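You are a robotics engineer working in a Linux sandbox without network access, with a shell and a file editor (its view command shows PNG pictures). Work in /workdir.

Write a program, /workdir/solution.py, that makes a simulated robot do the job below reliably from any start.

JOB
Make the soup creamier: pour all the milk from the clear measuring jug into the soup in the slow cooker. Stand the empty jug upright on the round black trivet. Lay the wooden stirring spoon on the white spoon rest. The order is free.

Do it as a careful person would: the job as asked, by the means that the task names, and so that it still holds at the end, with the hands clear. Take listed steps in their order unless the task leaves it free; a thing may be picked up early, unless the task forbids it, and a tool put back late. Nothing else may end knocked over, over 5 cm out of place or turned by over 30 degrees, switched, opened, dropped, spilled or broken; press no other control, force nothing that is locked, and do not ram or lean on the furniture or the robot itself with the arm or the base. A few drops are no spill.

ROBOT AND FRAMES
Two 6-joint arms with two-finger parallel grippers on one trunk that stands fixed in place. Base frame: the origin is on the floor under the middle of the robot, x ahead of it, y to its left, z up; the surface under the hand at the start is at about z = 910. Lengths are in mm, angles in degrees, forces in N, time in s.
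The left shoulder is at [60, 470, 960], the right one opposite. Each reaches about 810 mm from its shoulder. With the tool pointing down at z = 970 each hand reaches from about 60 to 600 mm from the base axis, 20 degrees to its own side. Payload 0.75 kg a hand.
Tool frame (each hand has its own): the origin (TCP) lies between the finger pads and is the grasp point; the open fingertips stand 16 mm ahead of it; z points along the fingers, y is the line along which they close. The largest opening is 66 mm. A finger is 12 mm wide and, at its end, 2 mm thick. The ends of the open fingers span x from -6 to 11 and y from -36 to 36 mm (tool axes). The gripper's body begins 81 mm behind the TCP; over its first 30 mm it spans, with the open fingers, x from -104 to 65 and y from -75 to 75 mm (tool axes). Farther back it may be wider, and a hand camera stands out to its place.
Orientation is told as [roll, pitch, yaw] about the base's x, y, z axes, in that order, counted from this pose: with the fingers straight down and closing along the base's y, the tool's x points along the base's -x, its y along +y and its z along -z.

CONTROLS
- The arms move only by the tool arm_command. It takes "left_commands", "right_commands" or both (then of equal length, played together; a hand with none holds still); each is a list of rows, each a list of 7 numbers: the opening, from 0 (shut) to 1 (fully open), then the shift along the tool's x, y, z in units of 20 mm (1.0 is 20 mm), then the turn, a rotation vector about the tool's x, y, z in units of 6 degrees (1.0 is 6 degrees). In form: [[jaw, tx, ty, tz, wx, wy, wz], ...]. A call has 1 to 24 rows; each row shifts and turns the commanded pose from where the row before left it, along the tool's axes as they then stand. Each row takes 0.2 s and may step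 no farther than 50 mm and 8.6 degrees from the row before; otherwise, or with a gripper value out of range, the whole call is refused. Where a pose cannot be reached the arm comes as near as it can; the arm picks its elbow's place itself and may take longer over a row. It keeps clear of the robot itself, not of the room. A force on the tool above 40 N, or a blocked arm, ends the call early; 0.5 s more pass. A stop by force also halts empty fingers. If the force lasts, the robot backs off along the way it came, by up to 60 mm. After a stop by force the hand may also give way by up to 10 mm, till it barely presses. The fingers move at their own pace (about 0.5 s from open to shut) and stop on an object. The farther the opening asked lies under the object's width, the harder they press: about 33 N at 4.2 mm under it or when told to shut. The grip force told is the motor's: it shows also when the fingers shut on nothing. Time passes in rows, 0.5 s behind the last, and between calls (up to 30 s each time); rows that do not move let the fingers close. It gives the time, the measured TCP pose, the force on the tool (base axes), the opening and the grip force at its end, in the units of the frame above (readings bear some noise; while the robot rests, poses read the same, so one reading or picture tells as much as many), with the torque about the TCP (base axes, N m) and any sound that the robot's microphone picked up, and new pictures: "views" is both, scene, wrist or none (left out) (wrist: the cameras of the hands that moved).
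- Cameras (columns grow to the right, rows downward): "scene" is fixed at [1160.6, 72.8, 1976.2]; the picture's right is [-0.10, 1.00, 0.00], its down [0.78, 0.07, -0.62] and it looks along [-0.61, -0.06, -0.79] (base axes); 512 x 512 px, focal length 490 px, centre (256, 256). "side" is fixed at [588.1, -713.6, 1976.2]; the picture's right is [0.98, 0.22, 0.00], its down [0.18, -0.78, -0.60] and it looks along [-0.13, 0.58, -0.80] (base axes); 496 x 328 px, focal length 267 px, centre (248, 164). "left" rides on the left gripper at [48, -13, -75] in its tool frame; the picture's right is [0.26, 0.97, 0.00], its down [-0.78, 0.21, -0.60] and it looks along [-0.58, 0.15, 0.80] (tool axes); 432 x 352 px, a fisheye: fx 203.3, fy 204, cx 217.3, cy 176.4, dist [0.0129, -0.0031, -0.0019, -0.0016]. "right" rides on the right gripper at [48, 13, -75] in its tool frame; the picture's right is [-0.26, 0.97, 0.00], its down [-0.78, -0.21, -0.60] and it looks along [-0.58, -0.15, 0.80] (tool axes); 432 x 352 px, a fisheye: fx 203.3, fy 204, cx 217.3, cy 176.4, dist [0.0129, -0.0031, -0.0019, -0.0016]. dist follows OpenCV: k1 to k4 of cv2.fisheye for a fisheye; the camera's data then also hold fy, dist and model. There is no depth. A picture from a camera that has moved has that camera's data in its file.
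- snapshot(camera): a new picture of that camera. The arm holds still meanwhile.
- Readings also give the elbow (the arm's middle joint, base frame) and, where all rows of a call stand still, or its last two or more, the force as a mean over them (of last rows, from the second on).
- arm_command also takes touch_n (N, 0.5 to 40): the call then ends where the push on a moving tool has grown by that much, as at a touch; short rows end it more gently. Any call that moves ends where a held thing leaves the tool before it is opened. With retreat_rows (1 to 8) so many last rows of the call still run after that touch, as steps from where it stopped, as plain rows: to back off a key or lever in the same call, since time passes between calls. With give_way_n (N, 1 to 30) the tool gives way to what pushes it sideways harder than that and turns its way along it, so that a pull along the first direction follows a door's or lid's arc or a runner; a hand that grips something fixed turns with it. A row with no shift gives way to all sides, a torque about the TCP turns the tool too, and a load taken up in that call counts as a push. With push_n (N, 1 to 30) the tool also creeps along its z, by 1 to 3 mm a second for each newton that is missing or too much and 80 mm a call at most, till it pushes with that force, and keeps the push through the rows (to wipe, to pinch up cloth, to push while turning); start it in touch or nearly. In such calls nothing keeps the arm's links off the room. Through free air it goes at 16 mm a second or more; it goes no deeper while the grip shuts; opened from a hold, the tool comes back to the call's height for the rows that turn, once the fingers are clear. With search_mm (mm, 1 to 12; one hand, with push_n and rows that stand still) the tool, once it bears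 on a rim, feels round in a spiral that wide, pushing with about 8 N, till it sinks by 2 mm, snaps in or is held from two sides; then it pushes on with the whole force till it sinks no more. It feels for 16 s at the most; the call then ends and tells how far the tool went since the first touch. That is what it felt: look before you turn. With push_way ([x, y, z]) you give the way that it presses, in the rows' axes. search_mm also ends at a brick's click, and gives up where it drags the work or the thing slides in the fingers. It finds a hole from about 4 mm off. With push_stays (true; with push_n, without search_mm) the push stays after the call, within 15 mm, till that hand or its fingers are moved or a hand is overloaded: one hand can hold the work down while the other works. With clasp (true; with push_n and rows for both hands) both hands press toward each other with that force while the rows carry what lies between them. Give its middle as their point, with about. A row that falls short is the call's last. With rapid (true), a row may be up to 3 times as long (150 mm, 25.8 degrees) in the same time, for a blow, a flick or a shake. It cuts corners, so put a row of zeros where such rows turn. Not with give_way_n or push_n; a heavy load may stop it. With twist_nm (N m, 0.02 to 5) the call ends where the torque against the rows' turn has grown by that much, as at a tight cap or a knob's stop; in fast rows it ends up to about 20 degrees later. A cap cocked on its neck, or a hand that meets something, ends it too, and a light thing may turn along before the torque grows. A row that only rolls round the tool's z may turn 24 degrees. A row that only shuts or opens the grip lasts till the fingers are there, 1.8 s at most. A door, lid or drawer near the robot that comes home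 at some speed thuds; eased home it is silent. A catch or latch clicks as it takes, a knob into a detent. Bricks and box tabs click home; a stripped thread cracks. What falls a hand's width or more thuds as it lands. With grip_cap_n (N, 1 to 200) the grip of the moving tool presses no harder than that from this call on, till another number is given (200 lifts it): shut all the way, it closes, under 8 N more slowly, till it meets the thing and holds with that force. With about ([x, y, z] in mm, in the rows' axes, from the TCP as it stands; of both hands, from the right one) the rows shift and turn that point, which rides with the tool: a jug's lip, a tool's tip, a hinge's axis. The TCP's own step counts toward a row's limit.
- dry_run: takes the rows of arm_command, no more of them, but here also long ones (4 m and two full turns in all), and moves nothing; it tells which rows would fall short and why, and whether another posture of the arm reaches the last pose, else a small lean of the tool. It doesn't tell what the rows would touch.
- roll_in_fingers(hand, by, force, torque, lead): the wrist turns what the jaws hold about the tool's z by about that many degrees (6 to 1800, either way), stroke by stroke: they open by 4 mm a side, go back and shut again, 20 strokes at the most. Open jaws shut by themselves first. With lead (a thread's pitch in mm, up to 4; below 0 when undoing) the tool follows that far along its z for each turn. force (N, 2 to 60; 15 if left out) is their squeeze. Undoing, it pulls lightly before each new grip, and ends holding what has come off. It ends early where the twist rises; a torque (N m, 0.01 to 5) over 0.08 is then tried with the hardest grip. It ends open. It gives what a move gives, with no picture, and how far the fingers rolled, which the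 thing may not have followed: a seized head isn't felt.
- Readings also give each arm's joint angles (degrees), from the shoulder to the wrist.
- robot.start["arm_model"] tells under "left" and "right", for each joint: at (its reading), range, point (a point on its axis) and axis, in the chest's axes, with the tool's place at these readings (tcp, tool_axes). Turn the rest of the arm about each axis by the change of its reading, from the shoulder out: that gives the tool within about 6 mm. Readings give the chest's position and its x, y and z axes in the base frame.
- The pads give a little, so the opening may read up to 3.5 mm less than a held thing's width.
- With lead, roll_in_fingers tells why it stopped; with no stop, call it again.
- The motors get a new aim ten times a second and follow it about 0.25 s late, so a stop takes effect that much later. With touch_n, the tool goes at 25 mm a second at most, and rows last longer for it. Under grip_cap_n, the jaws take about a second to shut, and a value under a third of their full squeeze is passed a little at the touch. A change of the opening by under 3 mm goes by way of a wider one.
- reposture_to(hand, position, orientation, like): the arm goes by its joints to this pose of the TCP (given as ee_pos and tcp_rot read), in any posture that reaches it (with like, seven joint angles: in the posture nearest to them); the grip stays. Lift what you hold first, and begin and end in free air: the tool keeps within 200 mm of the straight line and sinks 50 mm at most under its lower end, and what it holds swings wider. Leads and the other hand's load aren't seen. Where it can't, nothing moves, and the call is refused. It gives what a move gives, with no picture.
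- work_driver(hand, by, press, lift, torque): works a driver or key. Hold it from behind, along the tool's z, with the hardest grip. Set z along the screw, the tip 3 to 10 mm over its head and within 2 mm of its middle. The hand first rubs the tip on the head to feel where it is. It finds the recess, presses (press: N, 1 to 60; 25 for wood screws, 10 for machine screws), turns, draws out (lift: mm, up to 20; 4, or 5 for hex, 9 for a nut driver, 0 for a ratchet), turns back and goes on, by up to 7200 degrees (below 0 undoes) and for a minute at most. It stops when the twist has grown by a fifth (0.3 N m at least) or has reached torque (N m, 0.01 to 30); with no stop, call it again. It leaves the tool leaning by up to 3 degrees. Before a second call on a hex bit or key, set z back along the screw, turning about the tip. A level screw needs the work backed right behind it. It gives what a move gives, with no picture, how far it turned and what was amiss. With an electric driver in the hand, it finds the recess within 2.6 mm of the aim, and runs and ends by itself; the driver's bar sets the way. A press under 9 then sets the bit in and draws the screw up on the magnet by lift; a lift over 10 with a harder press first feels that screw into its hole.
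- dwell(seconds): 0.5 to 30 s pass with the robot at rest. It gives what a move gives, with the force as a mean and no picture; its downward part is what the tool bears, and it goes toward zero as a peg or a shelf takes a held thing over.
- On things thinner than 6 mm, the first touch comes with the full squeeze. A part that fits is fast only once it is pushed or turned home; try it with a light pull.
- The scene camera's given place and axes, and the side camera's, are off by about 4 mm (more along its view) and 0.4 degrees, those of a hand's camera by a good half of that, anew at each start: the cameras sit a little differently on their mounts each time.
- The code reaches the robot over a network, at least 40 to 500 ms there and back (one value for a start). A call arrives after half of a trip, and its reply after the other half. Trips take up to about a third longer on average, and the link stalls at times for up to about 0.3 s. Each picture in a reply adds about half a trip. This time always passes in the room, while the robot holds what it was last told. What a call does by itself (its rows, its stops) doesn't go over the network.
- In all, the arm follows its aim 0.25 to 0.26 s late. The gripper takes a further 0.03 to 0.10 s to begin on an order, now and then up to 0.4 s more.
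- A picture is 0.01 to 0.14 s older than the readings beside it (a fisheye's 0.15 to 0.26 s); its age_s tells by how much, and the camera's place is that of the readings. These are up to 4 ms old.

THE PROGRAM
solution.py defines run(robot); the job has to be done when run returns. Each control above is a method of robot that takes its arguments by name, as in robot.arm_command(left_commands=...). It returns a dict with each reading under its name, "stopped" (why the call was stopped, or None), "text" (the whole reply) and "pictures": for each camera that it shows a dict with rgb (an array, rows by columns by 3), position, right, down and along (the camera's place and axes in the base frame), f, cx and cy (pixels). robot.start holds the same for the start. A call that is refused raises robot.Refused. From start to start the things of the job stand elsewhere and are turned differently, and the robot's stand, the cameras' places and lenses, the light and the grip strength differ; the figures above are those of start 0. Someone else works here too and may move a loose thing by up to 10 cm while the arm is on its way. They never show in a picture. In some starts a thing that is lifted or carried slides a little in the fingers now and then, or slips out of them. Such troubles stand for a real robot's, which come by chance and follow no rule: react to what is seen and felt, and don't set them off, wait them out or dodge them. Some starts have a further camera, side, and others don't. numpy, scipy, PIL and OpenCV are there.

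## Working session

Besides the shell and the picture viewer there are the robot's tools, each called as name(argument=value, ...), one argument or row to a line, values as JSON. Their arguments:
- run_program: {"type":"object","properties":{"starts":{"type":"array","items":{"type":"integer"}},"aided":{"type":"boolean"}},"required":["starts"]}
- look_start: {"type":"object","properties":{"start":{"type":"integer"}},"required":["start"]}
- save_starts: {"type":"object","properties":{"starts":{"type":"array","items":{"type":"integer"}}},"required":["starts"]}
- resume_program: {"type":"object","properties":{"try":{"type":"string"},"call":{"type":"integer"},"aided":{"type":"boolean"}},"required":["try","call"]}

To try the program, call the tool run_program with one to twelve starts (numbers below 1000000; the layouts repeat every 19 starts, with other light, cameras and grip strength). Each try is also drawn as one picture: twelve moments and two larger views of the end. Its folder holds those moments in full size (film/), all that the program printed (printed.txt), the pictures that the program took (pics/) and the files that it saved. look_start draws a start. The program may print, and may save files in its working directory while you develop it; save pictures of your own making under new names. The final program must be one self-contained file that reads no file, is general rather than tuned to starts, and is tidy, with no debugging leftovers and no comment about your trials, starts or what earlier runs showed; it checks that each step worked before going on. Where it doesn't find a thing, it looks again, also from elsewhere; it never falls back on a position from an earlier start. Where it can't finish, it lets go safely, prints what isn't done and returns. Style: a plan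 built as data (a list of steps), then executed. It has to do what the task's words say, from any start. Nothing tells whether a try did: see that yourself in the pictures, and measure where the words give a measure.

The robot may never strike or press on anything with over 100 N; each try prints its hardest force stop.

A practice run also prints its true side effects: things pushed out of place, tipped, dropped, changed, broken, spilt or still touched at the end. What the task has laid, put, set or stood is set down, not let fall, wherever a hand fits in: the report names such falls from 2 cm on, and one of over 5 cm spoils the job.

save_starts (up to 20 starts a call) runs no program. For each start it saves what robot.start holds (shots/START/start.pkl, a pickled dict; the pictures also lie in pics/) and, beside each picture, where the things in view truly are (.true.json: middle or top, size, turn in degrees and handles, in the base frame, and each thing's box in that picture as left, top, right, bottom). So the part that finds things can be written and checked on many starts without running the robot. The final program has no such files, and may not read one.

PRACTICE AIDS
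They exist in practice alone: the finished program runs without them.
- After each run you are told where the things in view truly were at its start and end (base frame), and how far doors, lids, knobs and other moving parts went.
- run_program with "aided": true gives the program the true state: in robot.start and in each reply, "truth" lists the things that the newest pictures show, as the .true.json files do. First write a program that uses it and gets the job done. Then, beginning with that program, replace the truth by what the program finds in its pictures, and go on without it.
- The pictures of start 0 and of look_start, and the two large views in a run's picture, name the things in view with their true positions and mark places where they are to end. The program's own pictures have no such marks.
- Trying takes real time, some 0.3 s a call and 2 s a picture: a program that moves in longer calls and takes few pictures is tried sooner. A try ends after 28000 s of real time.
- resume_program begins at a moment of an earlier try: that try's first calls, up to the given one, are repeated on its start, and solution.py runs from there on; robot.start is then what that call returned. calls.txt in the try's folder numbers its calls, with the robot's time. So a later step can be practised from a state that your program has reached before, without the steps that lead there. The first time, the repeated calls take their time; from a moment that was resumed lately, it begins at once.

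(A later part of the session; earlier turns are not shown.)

```bash
cd /workdir && for s in 5 1; do echo START $s; grep -vE 'scene search|side search' runs/012_start$s/printed.txt | cut -c1-215 | sed -n '6,48p'; grep -E '^[a-z].*: ' runs/012_start$s/printed.txt | cut -c1-200; done
```

```text
START 5
   #6 right spot wooden spoon [ 337.3 -416.9  919.4   81.2    2.2   -5.5] merit 0.96 fit 0.96 shown 1.00 col 0.77 true [ 329. -405.  917.] yaw 80.0 tilt 1 z [910.0, 923.0]
   right move t 18 [ 345.1 -347.2 1066. ] err [-3.1 -0.5  0.6] F [-12.7, -4.6, -8.3] w 42.1 q [ 24.  -9.  99.  -0.  90. 122.]   
   #7 right track wooden spoon [ 335.4 -404.4  917.2   79.8    2.3    0.5] merit 0.96 fit 0.96 shown 0.93 col 0.90 true [ 329. -405.  917.] yaw 80.0 tilt 1 z [910.0, 923.0]
   right move t 22 [ 343.5 -369.7  973.1] err [1.2 1.3 3.6] F [2.6, 2.2, 6.4] w 42.1 q [ 18.  -9. 117.   2.  72. 118.]   
   #8 right track wooden spoon [ 330.8 -406.   914.2   80.2    1.1    0.6] merit 0.97 fit 0.97 shown 0.83 col 0.89 true [ 329. -405.  917.] yaw 80.0 tilt 1 z [910.0, 923.0]
   lower to 915.8
   right lower t 26 [ 337.  -371.   952.4] err [ 1.9 -0.1  5.7] F [1.2, -0.5, 6.6] w 42.1 q [ 19.  -8. 120.   1.  68. 118.]   
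   right lower t 27 [ 336.7 -371.1  948.1] err [ 1.6 -0.2  5.4] F [1.8, 0.6, 7.5] w 42.1 q [ 19.  -8. 121.   1.  67. 118.]   
   right lower t 28 [ 336.6 -370.9  944.4] err [ 1.5 -0.   5.7] F [1.3, -1.3, 6.8] w 42.1 q [ 19.  -8. 121.   1.  66. 118.]   
   right lower t 29 [ 337.1 -370.5  940.1] err [2.  0.4 5.4] F [2.7, -0.6, 7.6] w 42.1 q [ 19.  -7. 122.   1.  65. 118.]   
   right lower t 29 [ 337.2 -370.4  936.3] err [2.1 0.5 5.6] F [1.7, 0.6, 7.1] w 42.1 q [ 19.  -7. 122.   1.  64. 118.]   
   right lower t 30 [ 337.4 -370.4  932.2] err [2.3 0.5 5.5] F [2.7, 0.7, 7.3] w 42.1 q [ 19.  -6. 123.   1.  64. 118.]   
   right lower t 31 [ 337.5 -370.2  928.3] err [2.4 0.7 5.6] F [2.7, -0.3, 9.9] w 42.1 q [ 19.  -6. 123.   1.  63. 118.]   
   right lower t 32 [ 338.6 -370.2  928.1] err [3.5 0.7 9.4] F [6.2, 1.7, 21.5] w 41.2 q [ 19.  -6. 123.   1.  62. 119.]   
   right lower t 32 [ 340.5 -369.7  927.6] err [ 5.4  1.2 12.9] F [4.9, 0.8, 28.1] w 41.0 q [ 19.  -6. 123.   1.  62. 119.]   
   right lower t 33 [ 339.9 -369.7  927.8] err [4.8 1.2 8.1] F [1.9, 0.1, 15.2] w 41.5 q [ 19.  -6. 123.   1.  62. 119.]   
   #9 right track wooden spoon [ 330.9 -403.4  913.9   81.     0.8    0.8] merit 0.94 fit 0.94 shown 0.80 col 0.88 true [ 331. -404.  917.] yaw 81.0 tilt 1 z [910.0, 923.0]
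   right grasped t 37 [ 340.  -370.4  927.5] err [4.9 0.5 7.8] F [2.8, -1.0, 10.5] w 22.1 q [ 19.  -6. 123.   1.  62. 118.]  true [ 333. -401.  917.] yaw 79.0 tilt 1 z [910.0, 923.0] 
   right move t 40 [ 335.2 -369.9 1029.8] err [ 0.1  1.  -9.9] F [1.3, 0.6, -10.7] w 22.0 q [ 19. -10. 108.   1.  85. 119.]  true [ 328. -400. 1020.] yaw 80.0 tilt 2 z [1009.0, 1030.0] 
== lay_spoon
   right move t 50 [ 385.3 -431.8 1045.1] err [-3.   1.   0.3] F [-13.7, -0.5, -8.1] w 22.0 q [  7.  -5.  98.  -0.  88. -76.]  true [ 388. -402. 1036.] yaw -98.0 tilt 9 z [1017.0, 1054.0] 
   #12 right track wooden spoon [ 390.5 -400.9 1031.8  -97.8    0.1    0.7] merit 0.73 fit 0.93 shown 0.47 col 0.85 true [ 388. -402. 1036.] yaw -97.0 tilt 9 z [1017.0, 1054.0]
   #12 right spot spoon rest [ 493.6 -415.1  906.4  -86.6    0.5   -4.5] merit 0.63 fit 0.85 shown 0.45 col 1.00 true [ 487. -403.  925.] yaw -95.0 tilt 7 z [904.0, 945.0]
   right move t 55 [ 491.5 -414.7  973.1] err [0.9 0.9 5. ] F [2.9, 0.7, 5.9] w 22.0 q [  6.  13.  89.   2.  73. -89.]  true [ 490. -385.  965.] yaw -86.0 tilt 7 z [940.0, 990.0] 
   #13 right track wooden spoon [ 490.2 -383.1  956.7  -86.1    3.6   -3.8] merit 0.72 fit 0.91 shown 0.47 col 0.87 true [ 489. -386.  960.] yaw -86.0 tilt 7 z [934.0, 986.0]
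   #13 right track spoon rest [ 486.8 -417.   910.1  -86.8   -0.    -4.6] merit 0.30 fit 0.79 shown 0.21 col 0.55 true [ 487. -403.  925.] yaw -95.0 tilt 7 z [904.0, 945.0]
   #14 right track wooden spoon [ 483.3 -384.2  942.7  -86.4    0.7   -3.8] merit 0.73 fit 0.94 shown 0.47 col 0.87 true [ 482. -387.  946.] yaw -86.0 tilt 4 z [928.0, 964.0]
   #14 right track spoon rest [ 486.2 -420.7  912.4  -87.2    0.7   -4.8] merit 0.30 fit 0.57 shown 0.32 col 0.69 true [ 489. -403.  925.] yaw -98.0 tilt 6 z [905.0, 944.0]
lay spoon: the spoon rest is no longer where it was
== draw_back
== find_rest
== pick_up_spoon
== lay_spoon
   right move t 68 [ 404.4 -112.7 1040.6] err [ 1.8 -2.6 -3. ] F [-17.5, -19.5, -10.6] w 22.0 q [ 46.  29.  51.   1.  99. -79.]  true [ 388.  -96. 1032.] yaw -55.0 tilt 7 z [1015.0, 1049.0] 
   #17 right track wooden spoon [ 378.3  -65.8 1016.3  -55.3   -0.4    1.8] merit 0.72 fit 0.78 shown 0.55 col 0.90 true [ 387.  -95. 1032.] yaw -55.0 tilt 7 z [1015.0, 1049.0]
   #17 right spot spoon rest [535.2 -45.6 919.1 -52.2   0.7  -3.1] merit 0.47 fit 0.47 shown 0.66 col 0.94 true [ 489. -403.  925.] yaw -97.0 tilt 6 z [905.0, 944.0]
   right move t 72 [ 436.2 -210.2 1083.7] err [  3.    4.2 -19.9] F [2.4, 2.3, -6.4] w 22.0 q [ 34.  23.  54.   1. 105. -90.]  true [ 419. -192. 1075.] yaw -55.0 tilt 9 z [1055.0, 1095.0] 
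   #18 right track wooden spoon [ 422.8 -178.2 1051.   -56.5   -5.1   -1.2] merit 0.58 fit 0.58 shown 0.76 col 0.93 true [ 418. -192. 1076.] yaw -55.0 tilt 9 z [1056.0, 1096.0]
   #18 right spot spoon rest [747.5 -61.3 913.2 -94.7   0.1  -0.5] merit 0.74 fit 0.74 shown 0.69 col 0.94 true [ 489. -403.  925.] yaw -97.0 tilt 6 z [905.0, 944.0]
   SOUND heard: thud
   SHORT ['right hand out of reach, approached as far as the arm can: row 1 (row 1: the arm is stretched; short by 10.0 mm and 1.0 degrees)']
   right move t 1346 [ 500.2 -197.8 1088.3] err [0. 0. 0.] F [2.9, 1.6, 1.0] w 0.1 q [ 31.  45.  13.   2. 120. -84.] stopped in row 2 (right hand): the held thing left the tool; the commanded pose is now the measure
lay spoon: the wooden spoon slipped out of the right hand
lay spoon: the spoon rest is no longer where it was
lay spoon: the wooden spoon slipped out of the right hand
pick up spoon: the fingers missed the wooden spoon
pick up spoon: the fingers missed the wooden spoon
pick up spoon: the wooden spoon slipped out of the right hand
stand jug: something is in the jug's way
stand jug: something is in the jug's way
stand jug: something is in the jug's way
stand jug: something is in the jug's way
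stand jug: something is in the jug's way
START 1
   #6 right spot wooden spoon [ 455.8 -321.5  918.3   90.9    1.6   -0.2] merit 0.88 fit 0.88 shown 1.00 col 0.92 true [ 449. -300.  917.] yaw 90.0 tilt 3 z [909.0, 925.0]
   right move t 21 [ 455.  -250.1 1063.8] err [ 0.3  0.4 -0.5] F [-19.3, -9.8, -10.6] w 41.7 q [ 29.  19.  63.  -1.  98. 118.]   
   #7 right track wooden spoon [ 452.  -313.8  918.5   88.7   -0.8    0.1] merit 0.90 fit 0.90 shown 0.95 col 0.94 true [ 449. -300.  917.] yaw 90.0 tilt 3 z [909.0, 925.0]
   right move t 24 [ 453.5 -274.8  957. ] err [  0.6   2.3 -12. ] F [17.5, 8.9, 2.1] w 41.7 q [ 27.  19.  84.  -1.  79. 118.]   
   #8 right track wooden spoon [ 451.2 -310.   916.2   89.5   -1.5   -0.9] merit 0.96 fit 0.96 shown 0.81 col 0.92 true [ 449. -300.  917.] yaw 90.0 tilt 3 z [909.0, 925.0]
   lower to 916.3
   right lower t 29 [ 450.8 -273.   954.2] err [ 1.9 -0.4 -8.6] F [14.9, 7.3, 3.0] w 41.7 q [ 28.  17.  87.  -2.  75. 118.]   
   right lower t 30 [ 450.9 -272.8  951.7] err [ 2.  -0.2 -7.1] F [14.4, 6.1, 3.1] w 41.7 q [ 28.  17.  88.  -2.  74. 118.]   
   right lower t 30 [ 450.5 -273.   948.9] err [ 1.6 -0.4 -5.9] F [13.6, 5.9, 3.9] w 41.7 q [ 28.  17.  88.  -2.  74. 118.]   
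   right lower t 31 [ 450.2 -273.1  945.7] err [ 1.3 -0.5 -5.1] F [11.4, 5.0, 4.6] w 41.7 q [ 28.  17.  89.  -2.  73. 118.]   
   right lower t 32 [ 450.2 -273.3  943.1] err [ 1.3 -0.7 -3.7] F [10.3, 4.7, 4.5] w 41.7 q [ 28.  17.  90.  -2.  72. 119.]   
   right lower t 33 [ 450.  -273.1  940.8] err [ 1.1 -0.5 -2. ] F [8.6, 3.2, 4.3] w 41.7 q [ 28.  17.  90.  -2.  71. 119.]   
   right lower t 34 [ 450.6 -272.9  938.5] err [ 1.7 -0.3 -0.3] F [7.0, 3.6, 4.8] w 41.7 q [ 28.  17.  91.  -2.  70. 119.]   
   right lower t 34 [ 450.8 -272.8  937.1] err [ 1.9 -0.2  2.3] F [4.7, 2.1, 6.0] w 41.7 q [ 28.  17.  91.  -2.  70. 119.]   
   right lower t 35 [ 451.2 -272.6  935.2] err [ 2.3 -0.   4.4] F [2.4, 1.7, 7.8] w 41.7 q [ 28.  17.  91.  -2.  69. 119.]   
   right lower t 36 [ 450.7 -272.8  931.4] err [ 1.8 -0.2  4.6] F [3.8, 1.5, 7.2] w 41.7 q [ 28.  17.  92.  -2.  69. 119.]   
   right lower t 37 [ 451.2 -272.6  927.6] err [ 2.3 -0.   4.8] F [3.4, 2.0, 7.4] w 41.7 q [ 28.  18.  92.  -2.  68. 119.]   
   right lower t 38 [ 451.5 -272.3  926.7] err [2.6 0.3 7.9] F [4.2, 2.2, 14.4] w 41.9 q [ 28.  18.  92.  -2.  68. 119.]   
   right lower t 38 [ 452.9 -271.9  926.9] err [ 4.   0.7 12.1] F [9.0, 5.1, 21.9] w 42.4 q [ 28.  18.  92.  -2.  67. 119.]   
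   right lower t 39 [ 452.7 -272.   926.9] err [3.8 0.6 7.1] F [3.8, 2.5, 12.7] w 42.2 q [ 28.  18.  92.  -2.  67. 119.]   
   #9 right track wooden spoon [ 450.9 -308.8  914.6   89.9   -2.    -0.5] merit 0.91 fit 0.91 shown 0.81 col 0.89 true [ 449. -300.  917.] yaw 90.0 tilt 3 z [909.0, 925.0]
   right grasped t 43 [ 452.1 -272.1  926.5] err [3.2 0.5 6.7] F [7.3, 3.3, 14.5] w 22.1 q [ 28.  18.  92.  -2.  67. 119.]  true [ 451. -300.  917.] yaw 90.0 tilt 4 z [909.0, 925.0] 
   right move t 46 [ 449.7 -272.3 1021.3] err [  0.8   0.3 -18.5] F [-1.2, 0.6, -10.1] w 22.1 q [ 28.  16.  77.  -2.  88. 118.]  true [ 449. -301. 1012.] yaw 91.0 tilt 1 z [1002.0, 1022.0] 
== lay_spoon
   right move t 56 [ 489.1 -339.  1042.9] err [-1.1  0.9 -1.4] F [-21.5, -5.9, -10.6] w 22.1 q [ 17.  21.  65.  -1.  98. -74.]  true [ 486. -309. 1035.] yaw -87.0 tilt 6 z [1014.0, 1055.0] 
   #12 right track wooden spoon [ 491.5 -291.1 1017.6  -87.5    2.2    1.1] merit 0.73 fit 0.79 shown 0.56 col 0.83 true [ 486. -309. 1035.] yaw -87.0 tilt 6 z [1014.0, 1055.0]
   #12 right spot spoon rest [ 602.2 -341.2  898.5  -87.8   -3.5   -0.7] merit 0.67 fit 0.81 shown 0.50 col 0.96 true [ 595. -327.  925.] yaw -89.0 tilt 10 z [901.0, 948.0]
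   right move t 64 [ 598.8 -346.   947.9] err [ -2.   -1.5 -12.1] F [29.9, 8.8, 2.7] w 22.1 q [ 14.  52.  29.  -2. 104. -78.]  true [ 595. -317.  936.] yaw -87.0 tilt 5 z [924.0, 948.0] 
   #13 right track wooden spoon [ 604.6 -296.1  936.2  -87.    -0.6   -3.1] merit 0.77 fit 0.82 shown 0.56 col 0.85 true [ 599. -316.  951.] yaw -87.0 tilt 4 z [938.0, 964.0]
   #13 right track spoon rest [ 606.5 -340.1  905.1  -87.9   -4.8   -0.1] merit 0.10 fit 0.53 shown 0.33 col 0.22 true [ 595. -327.  925.] yaw -88.0 tilt 10 z [902.0, 947.0]
lay spoon: the spoon rest is no longer where it was
== draw_back
== find_rest
== pick_up_spoon
== lay_spoon
   right move t 72 [ 433.6 -149.1 1041.5] err [  0.8  -3.8 -11.6] F [23.6, 18.1, 9.5] w 22.1 q [39. 28. 53.  4. 98. 34.]  true [ 461. -145. 1033.] yaw -173.0 tilt 8 z [1016.0, 1050.0] 
   #16 right track wooden spoon [ 468.4 -145.1 1027.7 -175.    -0.4    2.4] merit 0.71 fit 0.92 shown 0.46 col 0.76 true [ 461. -144. 1033.] yaw -174.0 tilt 8 z [1016.0, 1050.0]
   #16 right spot spoon rest [ 457.7 -301.1  907.8   80.8    0.9   -0.4] merit 0.32 fit 0.32 shown 0.71 col 0.62 true [ 595. -327.  925.] yaw -88.0 tilt 10 z [902.0, 947.0]
   SOUND heard: thud
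   SHORT ['right hand out of reach, approached as far as the arm can: row 1 (row 1: the arm is stretched; short by 14.0 mm and 0.0 degrees)']
   right move t 2288 [ 489.3 -142.1 1047.2] err [0. 0. 0.] F [-3.9, -2.7, -2.4] w 0.1 q [ 36.  49.  14.   5. 115.  33.] stopped in row 2 (right hand): the held thing left the tool; the commanded pose is now the meas
lay spoon: the wooden spoon slipped out of the right hand
== draw_back
lay spoon: the spoon rest is no longer where it was
lay spoon: the wooden spoon slipped out of the right hand
lay spoon: the right arm did not get there: stopped in row 2 (right hand): the force on the tool passed its limit at 40 N (the readings are from after the stop); the commanded pose is now the measured
lay spoon: the wooden spoon slipped out of the right hand
lay spoon: the spoon rest is no longer where it was
stand jug: something is in the jug's way
stand jug: something is in the jug's way
stand jug: something is in the jug's way
stand jug: something is in the jug's way
stand jug: something is in the jug's way
```

```bash
cd /workdir && ls . src dev runs && cat build.sh && cat src/a_geom.py src/c_arm.py
```

```text
.:
build.sh
dev
pics
runs
shots
solution.py
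src
start0

dev:
base.py
c.png
crop.py
dbg.py
e1.py
e2.py
e3.py
e4.py
e5.py
e6.py
grid.py
hfit.py
hfit2.py
jugfit0.py
jugfit1.py
k2.py
kin.py
lib.py
log.py
m0.png
m12.png
m16.png
m4.png
m8.png
mont.py
ov.py
summ.py
t1.py
t2.py
t3.py
t4.py
t5.pkl
t5.py
t6.py
t7.py
vis.py

runs:
002_start0
003_start2
007_start0
008_start0
008_start7
009_start5
009_start7
010_start5
010_start7
011_start5
011_start7
012_start1
012_start10
012_start17
012_start3
012_start5
012_start7

src:
a_geom.py
b_vision.py
c_arm.py
d_job.py
#!/bin/sh
cd /workdir; cat src/a_geom.py src/b_vision.py src/c_arm.py src/d_job.py > solution.py
[ "$1" = log ] && cat dev/log.py >> solution.py
python3 -c "import solution" && wc -l solution.py; rm -rf __pycache__
import re
from dataclasses import dataclass
from functools import cached_property
from typing import Callable

import cv2
import numpy as np
from scipy import fft
from scipy.spatial.transform import Rotation

TABLE = 910.0


# ---------------------------------------------------------------- poses (4 x 4; mm, degrees)

def shift(x=0.0, y=0.0, z=0.0):
    pose = np.eye(4)
    pose[:3, 3] = x, y, z
    return pose


def turn(x=0.0, y=0.0, z=0.0):
    """The pose that a rotation vector gives."""
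    pose = np.eye(4)
    pose[:3, :3] = cv2.Rodrigues(np.radians([x, y, z]))[0]
    return pose


def place(pose):
    return pose[:3, 3]


def yaw_of(pose):
    return heading(pose[:3, 0])


def tilt_of(pose):
    return np.degrees(np.arccos(np.clip(pose[2, 2], -1, 1)))


def heading(vector):
    return np.degrees(np.arctan2(vector[1], vector[0]))


def wrap(angle):
    return (angle + 180) % 360 - 180


def carry(pose, points):
    return np.asarray(points, float) @ pose[:3, :3].T + pose[:3, 3]


def inverse(pose):
    return np.linalg.inv(pose)


def rotation_vector(matrix):
    return Rotation.from_matrix(matrix[:3, :3]).as_rotvec(degrees=True)


def nudged(pose, change):
    """The pose shifted by change[:3] and turned about its own origin by change[3:], in base axes."""
    return shift(*(place(pose) + change[:3])) @ turn(*change[3:]) @ shift(*-place(pose)) @ pose


def difference(pose, start):
    """The change that nudges start into pose."""
    return np.r_[place(pose) - place(start), rotation_vector(pose[:3, :3] @ start[:3, :3].T)]


def distance(a, b):
    return np.linalg.norm(place(a) - place(b))


def flat_distance(a, b):
    return np.linalg.norm(place(a)[:2] - place(b)[:2])


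def pointing(yaw, dip):
    """Tool axes with the fingers heading at yaw and dipping below the level, the camera underneath."""
    return turn(z=yaw) @ turn(y=dip + 90)


def facing(tool):
    """The yaw that pointing() would take for this tool pose."""
    return wrap(heading(tool[:3, 1]) - 90)


def levelled(pose):
    return shift(*place(pose)) @ turn(z=yaw_of(pose))


def unit(vectors):
    return vectors / (np.linalg.norm(vectors, axis=-1, keepdims=True) + 1e-9)


def way_out(point, pose, span, clearance):
    """The level shift that takes a point to a clearance from the span of a pose's x axis."""
    along = np.clip(carry(inverse(pose), point)[0], *span)
    away = (point - carry(pose, (along, 0, 0))) * (1, 1, 0)
    return unit(away) * max(0.0, clearance - np.linalg.norm(away))


# ---------------------------------------------------------------- the arms

FULL_OPENING = 66.0
FINGERTIP = 16.0


class Trouble(Exception):
    """A step did not work."""


@dataclass
class Load:
    """A thing in a hand."""
    name: str
    grip: np.ndarray        # the hand's pose in the thing's frame
    origin: np.ndarray      # where the thing was taken from


def between(start, end, mm, degrees):
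    """Poses on the straight way from start to end, no farther apart than mm and degrees."""
    change = difference(end, start)
    count = int(max(1, np.ceil(np.linalg.norm(change[:3]) / mm), np.ceil(np.linalg.norm(change[3:]) / degrees)))
    return [nudged(start, change * (i + 1) / count) for i in range(count)]


class Arm:
    """One arm, moved by poses in the base frame."""

    def __init__(self, robot, side):
        self.robot, self.side, self.reading = robot, side, robot.start
        self.aim = self.home = self.pose
        self.opening, self.load = FULL_OPENING, None
        model = robot.start["arm_model"][side]
        shoulder, elbow, wrist = (np.array(model["point"][i]) for i in (1, 3, 5))
        self.shoulder = shoulder + robot.start["chest position"]
        self.links = [np.linalg.norm(link) for link in (elbow - shoulder, wrist - elbow, model["tcp"] - wrist)]

    @property
    def pose(self):
        roll, pitch, yaw = self.reading[self.side + "_tcp_rot"]
        return shift(*self.reading[self.side + "_ee_pos"]) @ turn(z=yaw) @ turn(y=pitch) @ turn(x=roll) @ turn(y=180)

    @property
    def width(self):
        return self.reading[self.side + "_gripper_width"]

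    def inward(self, point):
        """The level direction from a point to the shoulder."""
        return unit((self.shoulder - point) * (1, 1, 0))

    def stretch(self, pose):
        """The wrist's distance from the shoulder, as a share of the straight arm."""
        return np.linalg.norm(carry(pose, (0, 0, -self.links[2])) - self.shoulder) / sum(self.links[:2])

    def within_reach(self, pose):
        """A pose in free air, drawn toward the shoulder as far as the arm needs."""
        nearer = [shift(*self.inward(place(pose)) * mm) @ pose for mm in range(0, 300, 5)]
        return next((near for near in nearer if self.stretch(near) < 0.94), pose)

    def rows(self, poses):
        steps = [inverse(before) @ pose for before, pose in zip([self.aim, *poses], poses)]
        return [[self.opening / FULL_OPENING, *(place(step) / 20).tolist(), *(rotation_vector(step) / 6).tolist()]
                for step in steps]

    def play(self, poses):
        """Go through the poses, one a row, watching the way and the grip."""
        while poses:
            self.reading = self.robot.arm_command(**{self.side + "_commands": self.rows(poses[:24])})
            stopped, short = self.reading["stopped"], re.search(r"out of reach\D*(\d+)", self.reading["text"])
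            played = poses[:int(short[1]) if short else 24]
            self.aim = self.pose if stopped or short else played[-1]
            if self.load and self.width < 0.8:
                lost, self.load = self.load, None
                raise Trouble(f"the {lost.name} slipped out of the {self.side} hand")
            if stopped or (short and distance(self.pose, played[-1]) > 45):
                raise Trouble(f"the {self.side} arm did not get there: {stopped or 'out of reach'}")
            poses = poses[len(played):]
            if short and poses:
                poses = between(self.aim, poses[0], 20, 6) + poses[1:]

    def move(self, *targets, mm=20, degrees=6):
        self.play([pose for start, end in zip([self.aim, *targets], targets) for pose in between(start, end, mm, degrees)])

    def swing(self, target, **pace):
        """Move, taking a wide turn by way of facing ahead, where the wrist has room."""
        start, end = facing(self.aim), facing(target)
        halfway = shift(*(place(self.aim) + place(target)) / 2) @ pointing((start + end) / 2, 90)
        self.move(*([halfway] if abs(end - start) > 150 else []), target, **pace)

    def settle(self, target):
        """Make up for the soft joints until the hand rests at the target."""
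        for _ in range(4):
            error = difference(target, self.pose)
            if np.linalg.norm(error[:3]) < 1.5 and np.linalg.norm(error[3:]) < 1.5:
                break
            self.move(nudged(self.aim, error), mm=10)

    def lower(self, height):
        """Sink straight down to a height, or until something bears the hand; tells whether something does."""
        heights = [place(self.pose)[2]]
        while heights[-1] > height + 1:
            self.move(shift(z=-4) @ self.aim)
            heights.append(place(self.pose)[2])
            past_friction = heights[0] - heights[-1] > 7 or len(heights) > 10
            if past_friction and len(heights) > 2 and heights[-3] - heights[-1] < 2.8:
                self.move(shift(z=5) @ self.aim)
                return True
        return False

    def wait(self, seconds):
        self.play([self.aim] * round(seconds / 0.2))

    def set_opening(self, opening):
        self.opening = opening
        self.wait(0.8)

    def look(self):
        self.wait(0.2)
        return View(self.robot.snapshot(camera=self.side)["pictures"][self.side], self.pose, self.width)

    def park(self):
        self.opening = FULL_OPENING
        self.swing(self.home, mm=25, degrees=7)
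```

```bash
cd /workdir && cat src/d_job.py
```

```text
# ---------------------------------------------------------------- finding things in the room

SURE = 0.6      # the least merit that counts as a find
LOOKOUTS = {"left": [(400, 150), (400, -50), (380, 350), (300, 100)],
            "right": [(450, -350), (420, -150), (450, -550), (300, -350)]}


class Job:
    """The robot, and where it last saw each thing."""

    def __init__(self, robot):
        self.robot = robot
        self.left, self.right = Arm(robot, "left"), Arm(robot, "right")
        self.cameras = [name for name in robot.start["pictures"] if name not in ("left", "right")]
        self.seen = {}
        self.jug = FULL_JUG

    def fixed_sightings(self, shape):
        """The sure finds of the fixed cameras, the best first."""
        found = []
        for camera in self.cameras:
            view = View(self.robot.snapshot(camera=camera)["pictures"][camera])
            if shape is not CROCK and CROCK.name in self.seen:
                view.hide(carry(self.seen[CROCK.name], oval(*CROCK_OUTSIDE, CROCK_HEIGHT)))
            found.append(search(view, shape))
        return sorted((sighting for sighting in found if sighting.merit > SURE), key=lambda sighting: -sighting.merit)

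    def guesses(self, arm, shape):
        """Where a thing may be: by the fixed cameras, where it just was, then by a free hand's camera."""
        for sighting in self.fixed_sightings(shape):
            yield levelled(sighting.pose)
        if shape.name in self.seen:
            yield levelled(self.seen[shape.name])
        for x, y in [] if arm.load else LOOKOUTS[arm.side]:
            arm.swing(arm.within_reach(shift(x, y, TABLE) @ pointing(0, 60) @ shift(z=-330)))
            sighting = search(arm.look(), shape)
            if sighting.merit > SURE - 0.1:
                yield levelled(sighting.pose)

    def find(self, arm, shape, *viewpoints):
        """A thing's pose as the hand's camera sees it from one of the viewpoints, which go with its pose."""
        for guess in self.guesses(arm, shape):
            for viewpoint in viewpoints:
                pose = look_closer(arm, shape, guess, viewpoint)
                if pose is not None:
                    self.seen[shape.name] = pose
                    return pose
        raise Trouble(f"the {shape.name} is not to be found")


def look_closer(arm, shape, guess, viewpoint):
    """The thing's pose from the viewpoint, following it if it is not at the guess; None if it is not seen."""
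    for _ in range(3):
        arm.swing(arm.within_reach(viewpoint(guess)))
        sighting = spot(look_past_load(arm), shape, guess)
        if sighting.merit < SURE:
            break
        if flat_distance(sighting.pose, guess) < 50:
            return sighting.pose
        guess = levelled(sighting.pose)
    return None


def look_past_load(arm):
    """A picture from the hand without the spoon that it may hold, whose seat in the fingers is noted."""
    view = arm.look()
    if arm.load and arm.load.name == SPOON.name:
        spoon = track(view, SPOON, arm.pose @ inverse(arm.load.grip), (9, 18, 9))
        if spoon.fit > 0.8:
            arm.load.grip = inverse(spoon.pose) @ arm.pose
        hide_spoon(view, arm.pose @ inverse(arm.load.grip))
    return view


def confirm(view, shape, pose, reach):
    """The pose of a thing that has to be within reach of where it was seen before."""
    sighting = track(view, shape, pose, (reach,) * 3, (reach, reach, reach / 2, 3, 3, reach / 10))
    if sighting.fit < SURE or distance(sighting.pose, pose) > 1.5 * reach:
        raise Trouble(f"the {shape.name} is no longer where it was")
    return sighting.pose


def close_in(arm, shape, pose, stations):
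    """Go by stations (the hand's pose in the thing's frame, and how far off the thing may be), looking at each."""
    for station, reach in stations:
        arm.swing(pose @ station, mm=15)
        arm.settle(pose @ station)
        pose = confirm(arm.look(), shape, pose, reach)
    return pose


def grasp(arm, shape, pose, widths):
    arm.set_opening(0)
    arm.wait(0.6)
    if not widths[0] < arm.width < widths[1]:
        raise Trouble(f"the fingers missed the {shape.name}")
    arm.load = Load(shape.name, inverse(pose) @ arm.pose, pose)


def release(arm, opening):
    arm.load = None
    arm.set_opening(opening)


def overview(pose):
    return shift(*place(pose)) @ pointing(0, 70) @ shift(z=-250)


# ---------------------------------------------------------------- the spoon

SPOON_NECK = 36.0
SPOON_CARRIED = 120.0
SPOON_ON_REST = shift(x=-32, z=15) @ turn(y=3)


def find_rest(job):
    if not job.right.load:
        job.find(job.right, REST, overview)


def pick_up_spoon(job):
    arm = job.right
    if arm.load:
        return
    spoon = job.find(arm, SPOON, overview)
    handle_ahead = -120 < wrap(yaw_of(spoon) + 180) < 160
    grip = shift(SPOON_NECK, 0, FINGERTIP) @ pointing(180 if handle_ahead else 0, 90)
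    arm.opening = 42.0
    spoon = close_in(arm, SPOON, levelled(spoon), [(grip @ shift(x=35, z=-130), 27), (grip @ shift(z=-35), 15)])
    arm.settle(spoon @ grip @ shift(z=-25))
    arm.lower(place(spoon @ grip)[2] - 15)
    spoon = confirm(arm.look(), SPOON, spoon, 9)
    grasp(arm, SPOON, spoon, (12, 30))
    arm.move(shift(z=SPOON_CARRIED) @ arm.aim, mm=10)


def lay_spoon(job):
    arm = job.right

    def beside(side, height):
        def viewpoint(rest):
            hand = rest @ shift(x=-15, z=height) @ arm.load.grip
            return shift(*unit(arm.inward(place(hand)) * (1, 0, 0)) * side) @ hand
        return viewpoint

    rest = job.find(arm, REST, beside(100, SPOON_CARRIED), beside(-90, SPOON_CARRIED + 60))
    for height in (35, 20):
        hand = shift(z=height) @ rest @ SPOON_ON_REST @ arm.load.grip
        arm.move(shift(z=max(0, place(arm.aim)[2] - place(hand)[2]) / 2) @ hand, hand, mm=12)
        arm.settle(hand)
        rest = confirm(look_past_load(arm), REST, rest, 12)
    set_spoon_down(arm, rest @ SPOON_ON_REST)


def set_spoon_down(arm, spoon):
    hand = spoon @ arm.load.grip
    arm.settle(shift(z=place(arm.pose)[2] - place(hand)[2]) @ hand)
    arm.lower(place(hand)[2] + 1)
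    release(arm, arm.width + 10)
    arm.move(shift(z=SPOON_CARRIED) @ arm.aim, mm=10)


def put_spoon_back(job):
    arm = job.right
    above = arm.load.origin @ arm.load.grip
    arm.move(shift(z=SPOON_CARRIED / 2) @ arm.aim)
    arm.swing(shift(z=SPOON_CARRIED) @ above)
    arm.move(shift(z=30) @ above)
    set_spoon_down(arm, arm.load.origin)


def check_spoon(job):
    arm = job.right
    arm.opening = FULL_OPENING
    arm.swing(arm.within_reach(overview(job.seen[REST.name])))
    view = arm.look()
    spoon = spot(view, SPOON, levelled(job.seen[REST.name]) @ SPOON_ON_REST)
    hide_spoon(view, spoon.pose)
    rest = track(view, REST, levelled(spoon.pose) @ shift(*-place(SPOON_ON_REST)), (21, 21, 12))
    if spoon.merit < SURE or rest.fit < SURE:
        raise Trouble("the spoon is not seen on its rest")
    job.seen.update({SPOON.name: spoon.pose, REST.name: rest.pose})
    bowl, handle = carry(inverse(rest.pose) @ spoon.pose, [(110, 0, 0), (-60, 0, 0)])
    if not 35 < bowl[0] < 105 or abs(bowl[1]) > 20 or abs(handle[1]) > 20:
        raise Trouble("the spoon does not lie well on its rest")


# ---------------------------------------------------------------- the jug

HANDLE_GRIP = shift(95.5, 0, 100)
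LIP = shift(-JUG_MOUTH - SPOUT, 0, JUG_HEIGHT)
JUG_CARRIED = TABLE + CROCK_HEIGHT + 55     # the height of its lowest point over the slow cooker
JUG_HOVER = 45.0
LAST_TILT = 105


def find_crock(job):
    found = [sighting.pose for sighting in job.fixed_sightings(CROCK)]
    if found:
        agreed = [place(pose) for pose in found if flat_distance(pose, found[0]) < 50]
        job.seen[CROCK.name] = shift(*np.mean(agreed, 0)[:2], TABLE) @ turn(z=yaw_of(found[0]))
    elif CROCK.name not in job.seen:
        job.find(job.left, CROCK, lambda crock: shift(z=CROCK_HEIGHT) @ overview(crock))


def clear_of_crock(job, jug):
    """The jug's pose, shifted to where it can rise past the slow cooker's rim and lid clips."""
    return shift(*way_out(place(jug), job.seen[CROCK.name], (-110, 110), 240)) @ jug


def carried(job, jug):
    """The hand's pose with the jug high over a place."""
    return job.left.within_reach(shift(z=JUG_CARRIED + 10 - place(jug)[2]) @ clear_of_crock(job, jug) @ job.left.load.grip)


def jug_view(jug):
    return shift(*place(jug)) @ shift(z=JUG_HEIGHT / 2) @ pointing(0, 50) @ shift(z=-260)


def pick_up_jug(job):
    """One finger goes between the handle and the wall; the hand comes from the side of the robot."""
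    arm = job.left
    if arm.load:
        return
    jug = levelled(job.find(arm, job.jug, jug_view))
    across_handle = min((-90, 90), key=lambda yaw: abs(wrap(yaw_of(jug) + yaw - 10)))
    steep, grip = (HANDLE_GRIP @ pointing(across_handle, dip) for dip in (45, 15))
    jug = close_in(arm, job.jug, jug, [(steep @ shift(z=-150), 27), (grip @ shift(z=-95), 21), (grip @ shift(z=-45), 12)])
    arm.set_opening(36.0)
    jug = close_in(arm, job.jug, jug, [(grip @ shift(z=4), 9)])
    grasp(arm, job.jug, jug, (2.5, 14))
    arm.load.grip = grip @ shift(z=4)
    arm.move(shift(z=40) @ arm.aim, mm=5)
    arm.move(shift(z=60) @ clear_of_crock(job, jug) @ arm.load.grip, carried(job, jug), mm=15)


def pouring(job, tilt, back):
    """The hand's pose with the jug tilted, its lip that far from the soup's middle, turned to spare the arm's reach."""
    arm, middle = job.left, place(job.seen[CROCK.name])
    under_lip = JUG_HEIGHT * np.cos(np.radians(tilt)) - (JUG_MOUTH + SPOUT - JUG_FOOT) * np.sin(np.radians(tilt))
    lip = middle + arm.inward(middle) * (back + max(0, 50 - tilt))
    poses = [shift(*lip[:2], JUG_CARRIED + max(0, under_lip)) @ turn(z=yaw) @ turn(y=-tilt) @ inverse(LIP) @ arm.load.grip
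             for yaw in range(360)]
    return min(poses, key=arm.stretch)


def pour_milk(job):
    arm = job.left
    if job.jug is EMPTY_JUG:
        return
    arm.move(pouring(job, 0, 60), mm=12, degrees=3)
    find_crock(job)
    back = next((back for back in range(25, 55, 5) if arm.stretch(pouring(job, 60, back)) < 0.95), 55)
    arm.move(*(pouring(job, tilt, back) for tilt in range(0, 61, 10)), mm=10, degrees=3)
    arm.move(*(pouring(job, tilt, back) for tilt in range(65, LAST_TILT + 1, 5)), mm=6, degrees=1.3)
    arm.wait(4)
    if tilt_of(arm.pose @ inverse(arm.load.grip)) < 95:
        raise Trouble("the jug did not tip far enough")
    job.jug = EMPTY_JUG
    arm.move(*(pouring(job, tilt, back) for tilt in range(LAST_TILT - 15, -1, -15)), mm=15, degrees=4)


def trivet_view(trivet):
    return shift(*place(trivet)) @ shift(z=70) @ pointing(65, 50) @ shift(z=-320)


def place_on_trivet(job, trivet):
    """The jug's place: the trivet's middle, or a little off it if the spoon's handle reaches there."""
    middle = place(trivet) + (0, 0, TRIVET_HEIGHT)
    if SPOON.name not in job.seen:
        return middle
    aside = way_out(middle, job.seen[SPOON.name], (-150, 150), 92)
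    return middle + unit(aside) * min(25, np.linalg.norm(aside))


def stand_jug(job):
    """The left hand carries, while the right hand's camera tells how the jug hangs over the trivet."""
    arm, watcher = job.left, job.right
    trivet = job.find(watcher, TRIVET, trivet_view)
    goal = place_on_trivet(job, trivet)
    handle_side = np.sign(wrap(-facing(arm.load.grip)))
    yaw = heading(-arm.inward(goal)) + 120 * handle_side
    jug, hanging = (shift(*goal[:2], height + JUG_HOVER) @ turn(z=yaw) for height in (TABLE + TRIVET_HEIGHT, goal[2]))
    arm.move(carried(job, jug), clear_of_crock(job, jug) @ arm.load.grip, jug @ arm.load.grip, mm=18, degrees=5)
    for _ in range(4):
        arm.settle(jug @ arm.load.grip)
        view = watcher.look()
        over, under = track(view, job.jug, hanging, (45, 45, 27), (30, 30, 15, 6, 6, 10)), spot(view, TRIVET, trivet)
        if under.merit < SURE - 0.1:
            raise Trouble("the trivet is no longer in view")
        trivet = job.seen[TRIVET.name] = under.pose
        hanging = over.pose if over.merit > SURE - 0.1 else hanging
        upright = trivet @ turn(z=yaw_of(hanging) - yaw_of(trivet))
        miss = np.r_[place_on_trivet(job, trivet) + (0, 0, JUG_HOVER) - place(hanging), difference(upright, hanging)[3:]]
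        if np.linalg.norm(miss[:3]) < 8 and np.linalg.norm(miss[3:]) < 4:
            break
        before, jug, hanging = jug, nudged(jug, miss), nudged(hanging, miss)
        arm.move(jug @ inverse(before) @ arm.aim, mm=10, degrees=3)
    set_jug_down(arm)


def set_jug_down(arm):
    """Lower the hovering jug until it stands, and take the hand out of its handle."""
    hovering = place(arm.pose)[2]
    arm.lower(hovering - JUG_HOVER - 25)
    if place(arm.pose)[2] > hovering - JUG_HOVER + 22:
        arm.move(shift(z=JUG_HOVER) @ arm.aim, mm=10)
        raise Trouble("something is in the jug's way")
    release(arm, 38.0)
    arm.move(shift(*unit(arm.aim[:3, 2] * (1, 1, 0)) * -45) @ arm.aim, mm=6)
    arm.move(arm.aim @ shift(z=-50), mm=12)
    arm.park()


def put_jug_back(job):
    arm, jug = job.left, job.left.load.origin
    above = shift(z=JUG_HOVER) @ jug
    arm.move(carried(job, jug), clear_of_crock(job, above) @ arm.load.grip, above @ arm.load.grip, mm=15, degrees=4)
    arm.settle(above @ arm.load.grip)
    set_jug_down(arm)


def check_jug(job):
    arm, trivet = job.right, job.seen[TRIVET.name]
    arm.swing(arm.within_reach(trivet_view(trivet)))
    view = arm.look()
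    trivet = spot(view, TRIVET, trivet)
    x, y, z = place(trivet.pose)
    empty, full = (search(view, shape, (x - 200, x + 200, y - 200, y + 200), z + TRIVET_HEIGHT)
                   for shape in (EMPTY_JUG, FULL_JUG))
    if min(trivet.merit, max(empty.merit, full.merit)) < SURE - 0.1:
        raise Trouble("the jug is not seen standing on the trivet")
    job.seen.update({TRIVET.name: trivet.pose, EMPTY_JUG.name: empty.pose})
    if full.merit > empty.merit + 0.05:
        job.jug = FULL_JUG
        raise Trouble("there is still milk in the jug")
    if flat_distance(empty.pose, trivet.pose) > TRIVET_RADIUS - JUG_FOOT:
        raise Trouble("the jug stands off the trivet's middle")


# ---------------------------------------------------------------- the plan

ATTEMPTS = 5


@dataclass(frozen=True)
class Chore:
    """A part of the job. When one of its steps fails, the hands draw back and it begins anew."""
    words: str
    steps: tuple
    check: Callable
    put_back: Callable


PLAN = [
    Chore("lay the spoon on the spoon rest",
          (find_rest, pick_up_spoon, lay_spoon), check_spoon, put_spoon_back),
    Chore("pour the milk into the soup and stand the jug on the trivet",
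          (find_crock, pick_up_jug, pour_milk, stand_jug), check_jug, put_jug_back),
]


def attempt(job, *steps):
    """Run the steps in turn, as far as they work; tells whether all did."""
    for step in steps:
        try:
            step(job)
        except (Trouble, job.robot.Refused) as trouble:
            print(f"{step.__name__.replace('_', ' ')}: {trouble}")
            return False
    return True


def draw_back(job):
    """Free the empty hands from whatever they are at."""
    for arm in (job.left, job.right):
        if not arm.load and distance(arm.aim, arm.home) > 1:
            arm.set_opening(max(arm.opening, 36.0))
            arm.move(arm.within_reach(arm.aim @ shift(z=-90)), mm=10)
            arm.park()


def park(job):
    for arm in (job.left, job.right):
        if not arm.load and distance(arm.aim, arm.home) > 1:
            arm.park()


def carry_out(job, chore):
    for _ in range(ATTEMPTS):
        if attempt(job, *chore.steps, chore.check, park):
            return True
        attempt(job, draw_back)
    if job.left.load or job.right.load:
        attempt(job, chore.put_back, park)
    return False


def run(robot):
    job = Job(robot)
    done = [carry_out(job, chore) for chore in PLAN]
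    for chore, worked in zip(PLAN, done):
        still_holds = worked and (chore is PLAN[-1] or attempt(job, chore.check, park) or carry_out(job, chore))
        print(f"{'Done' if still_holds else 'NOT DONE'}: {chore.words}.")
```

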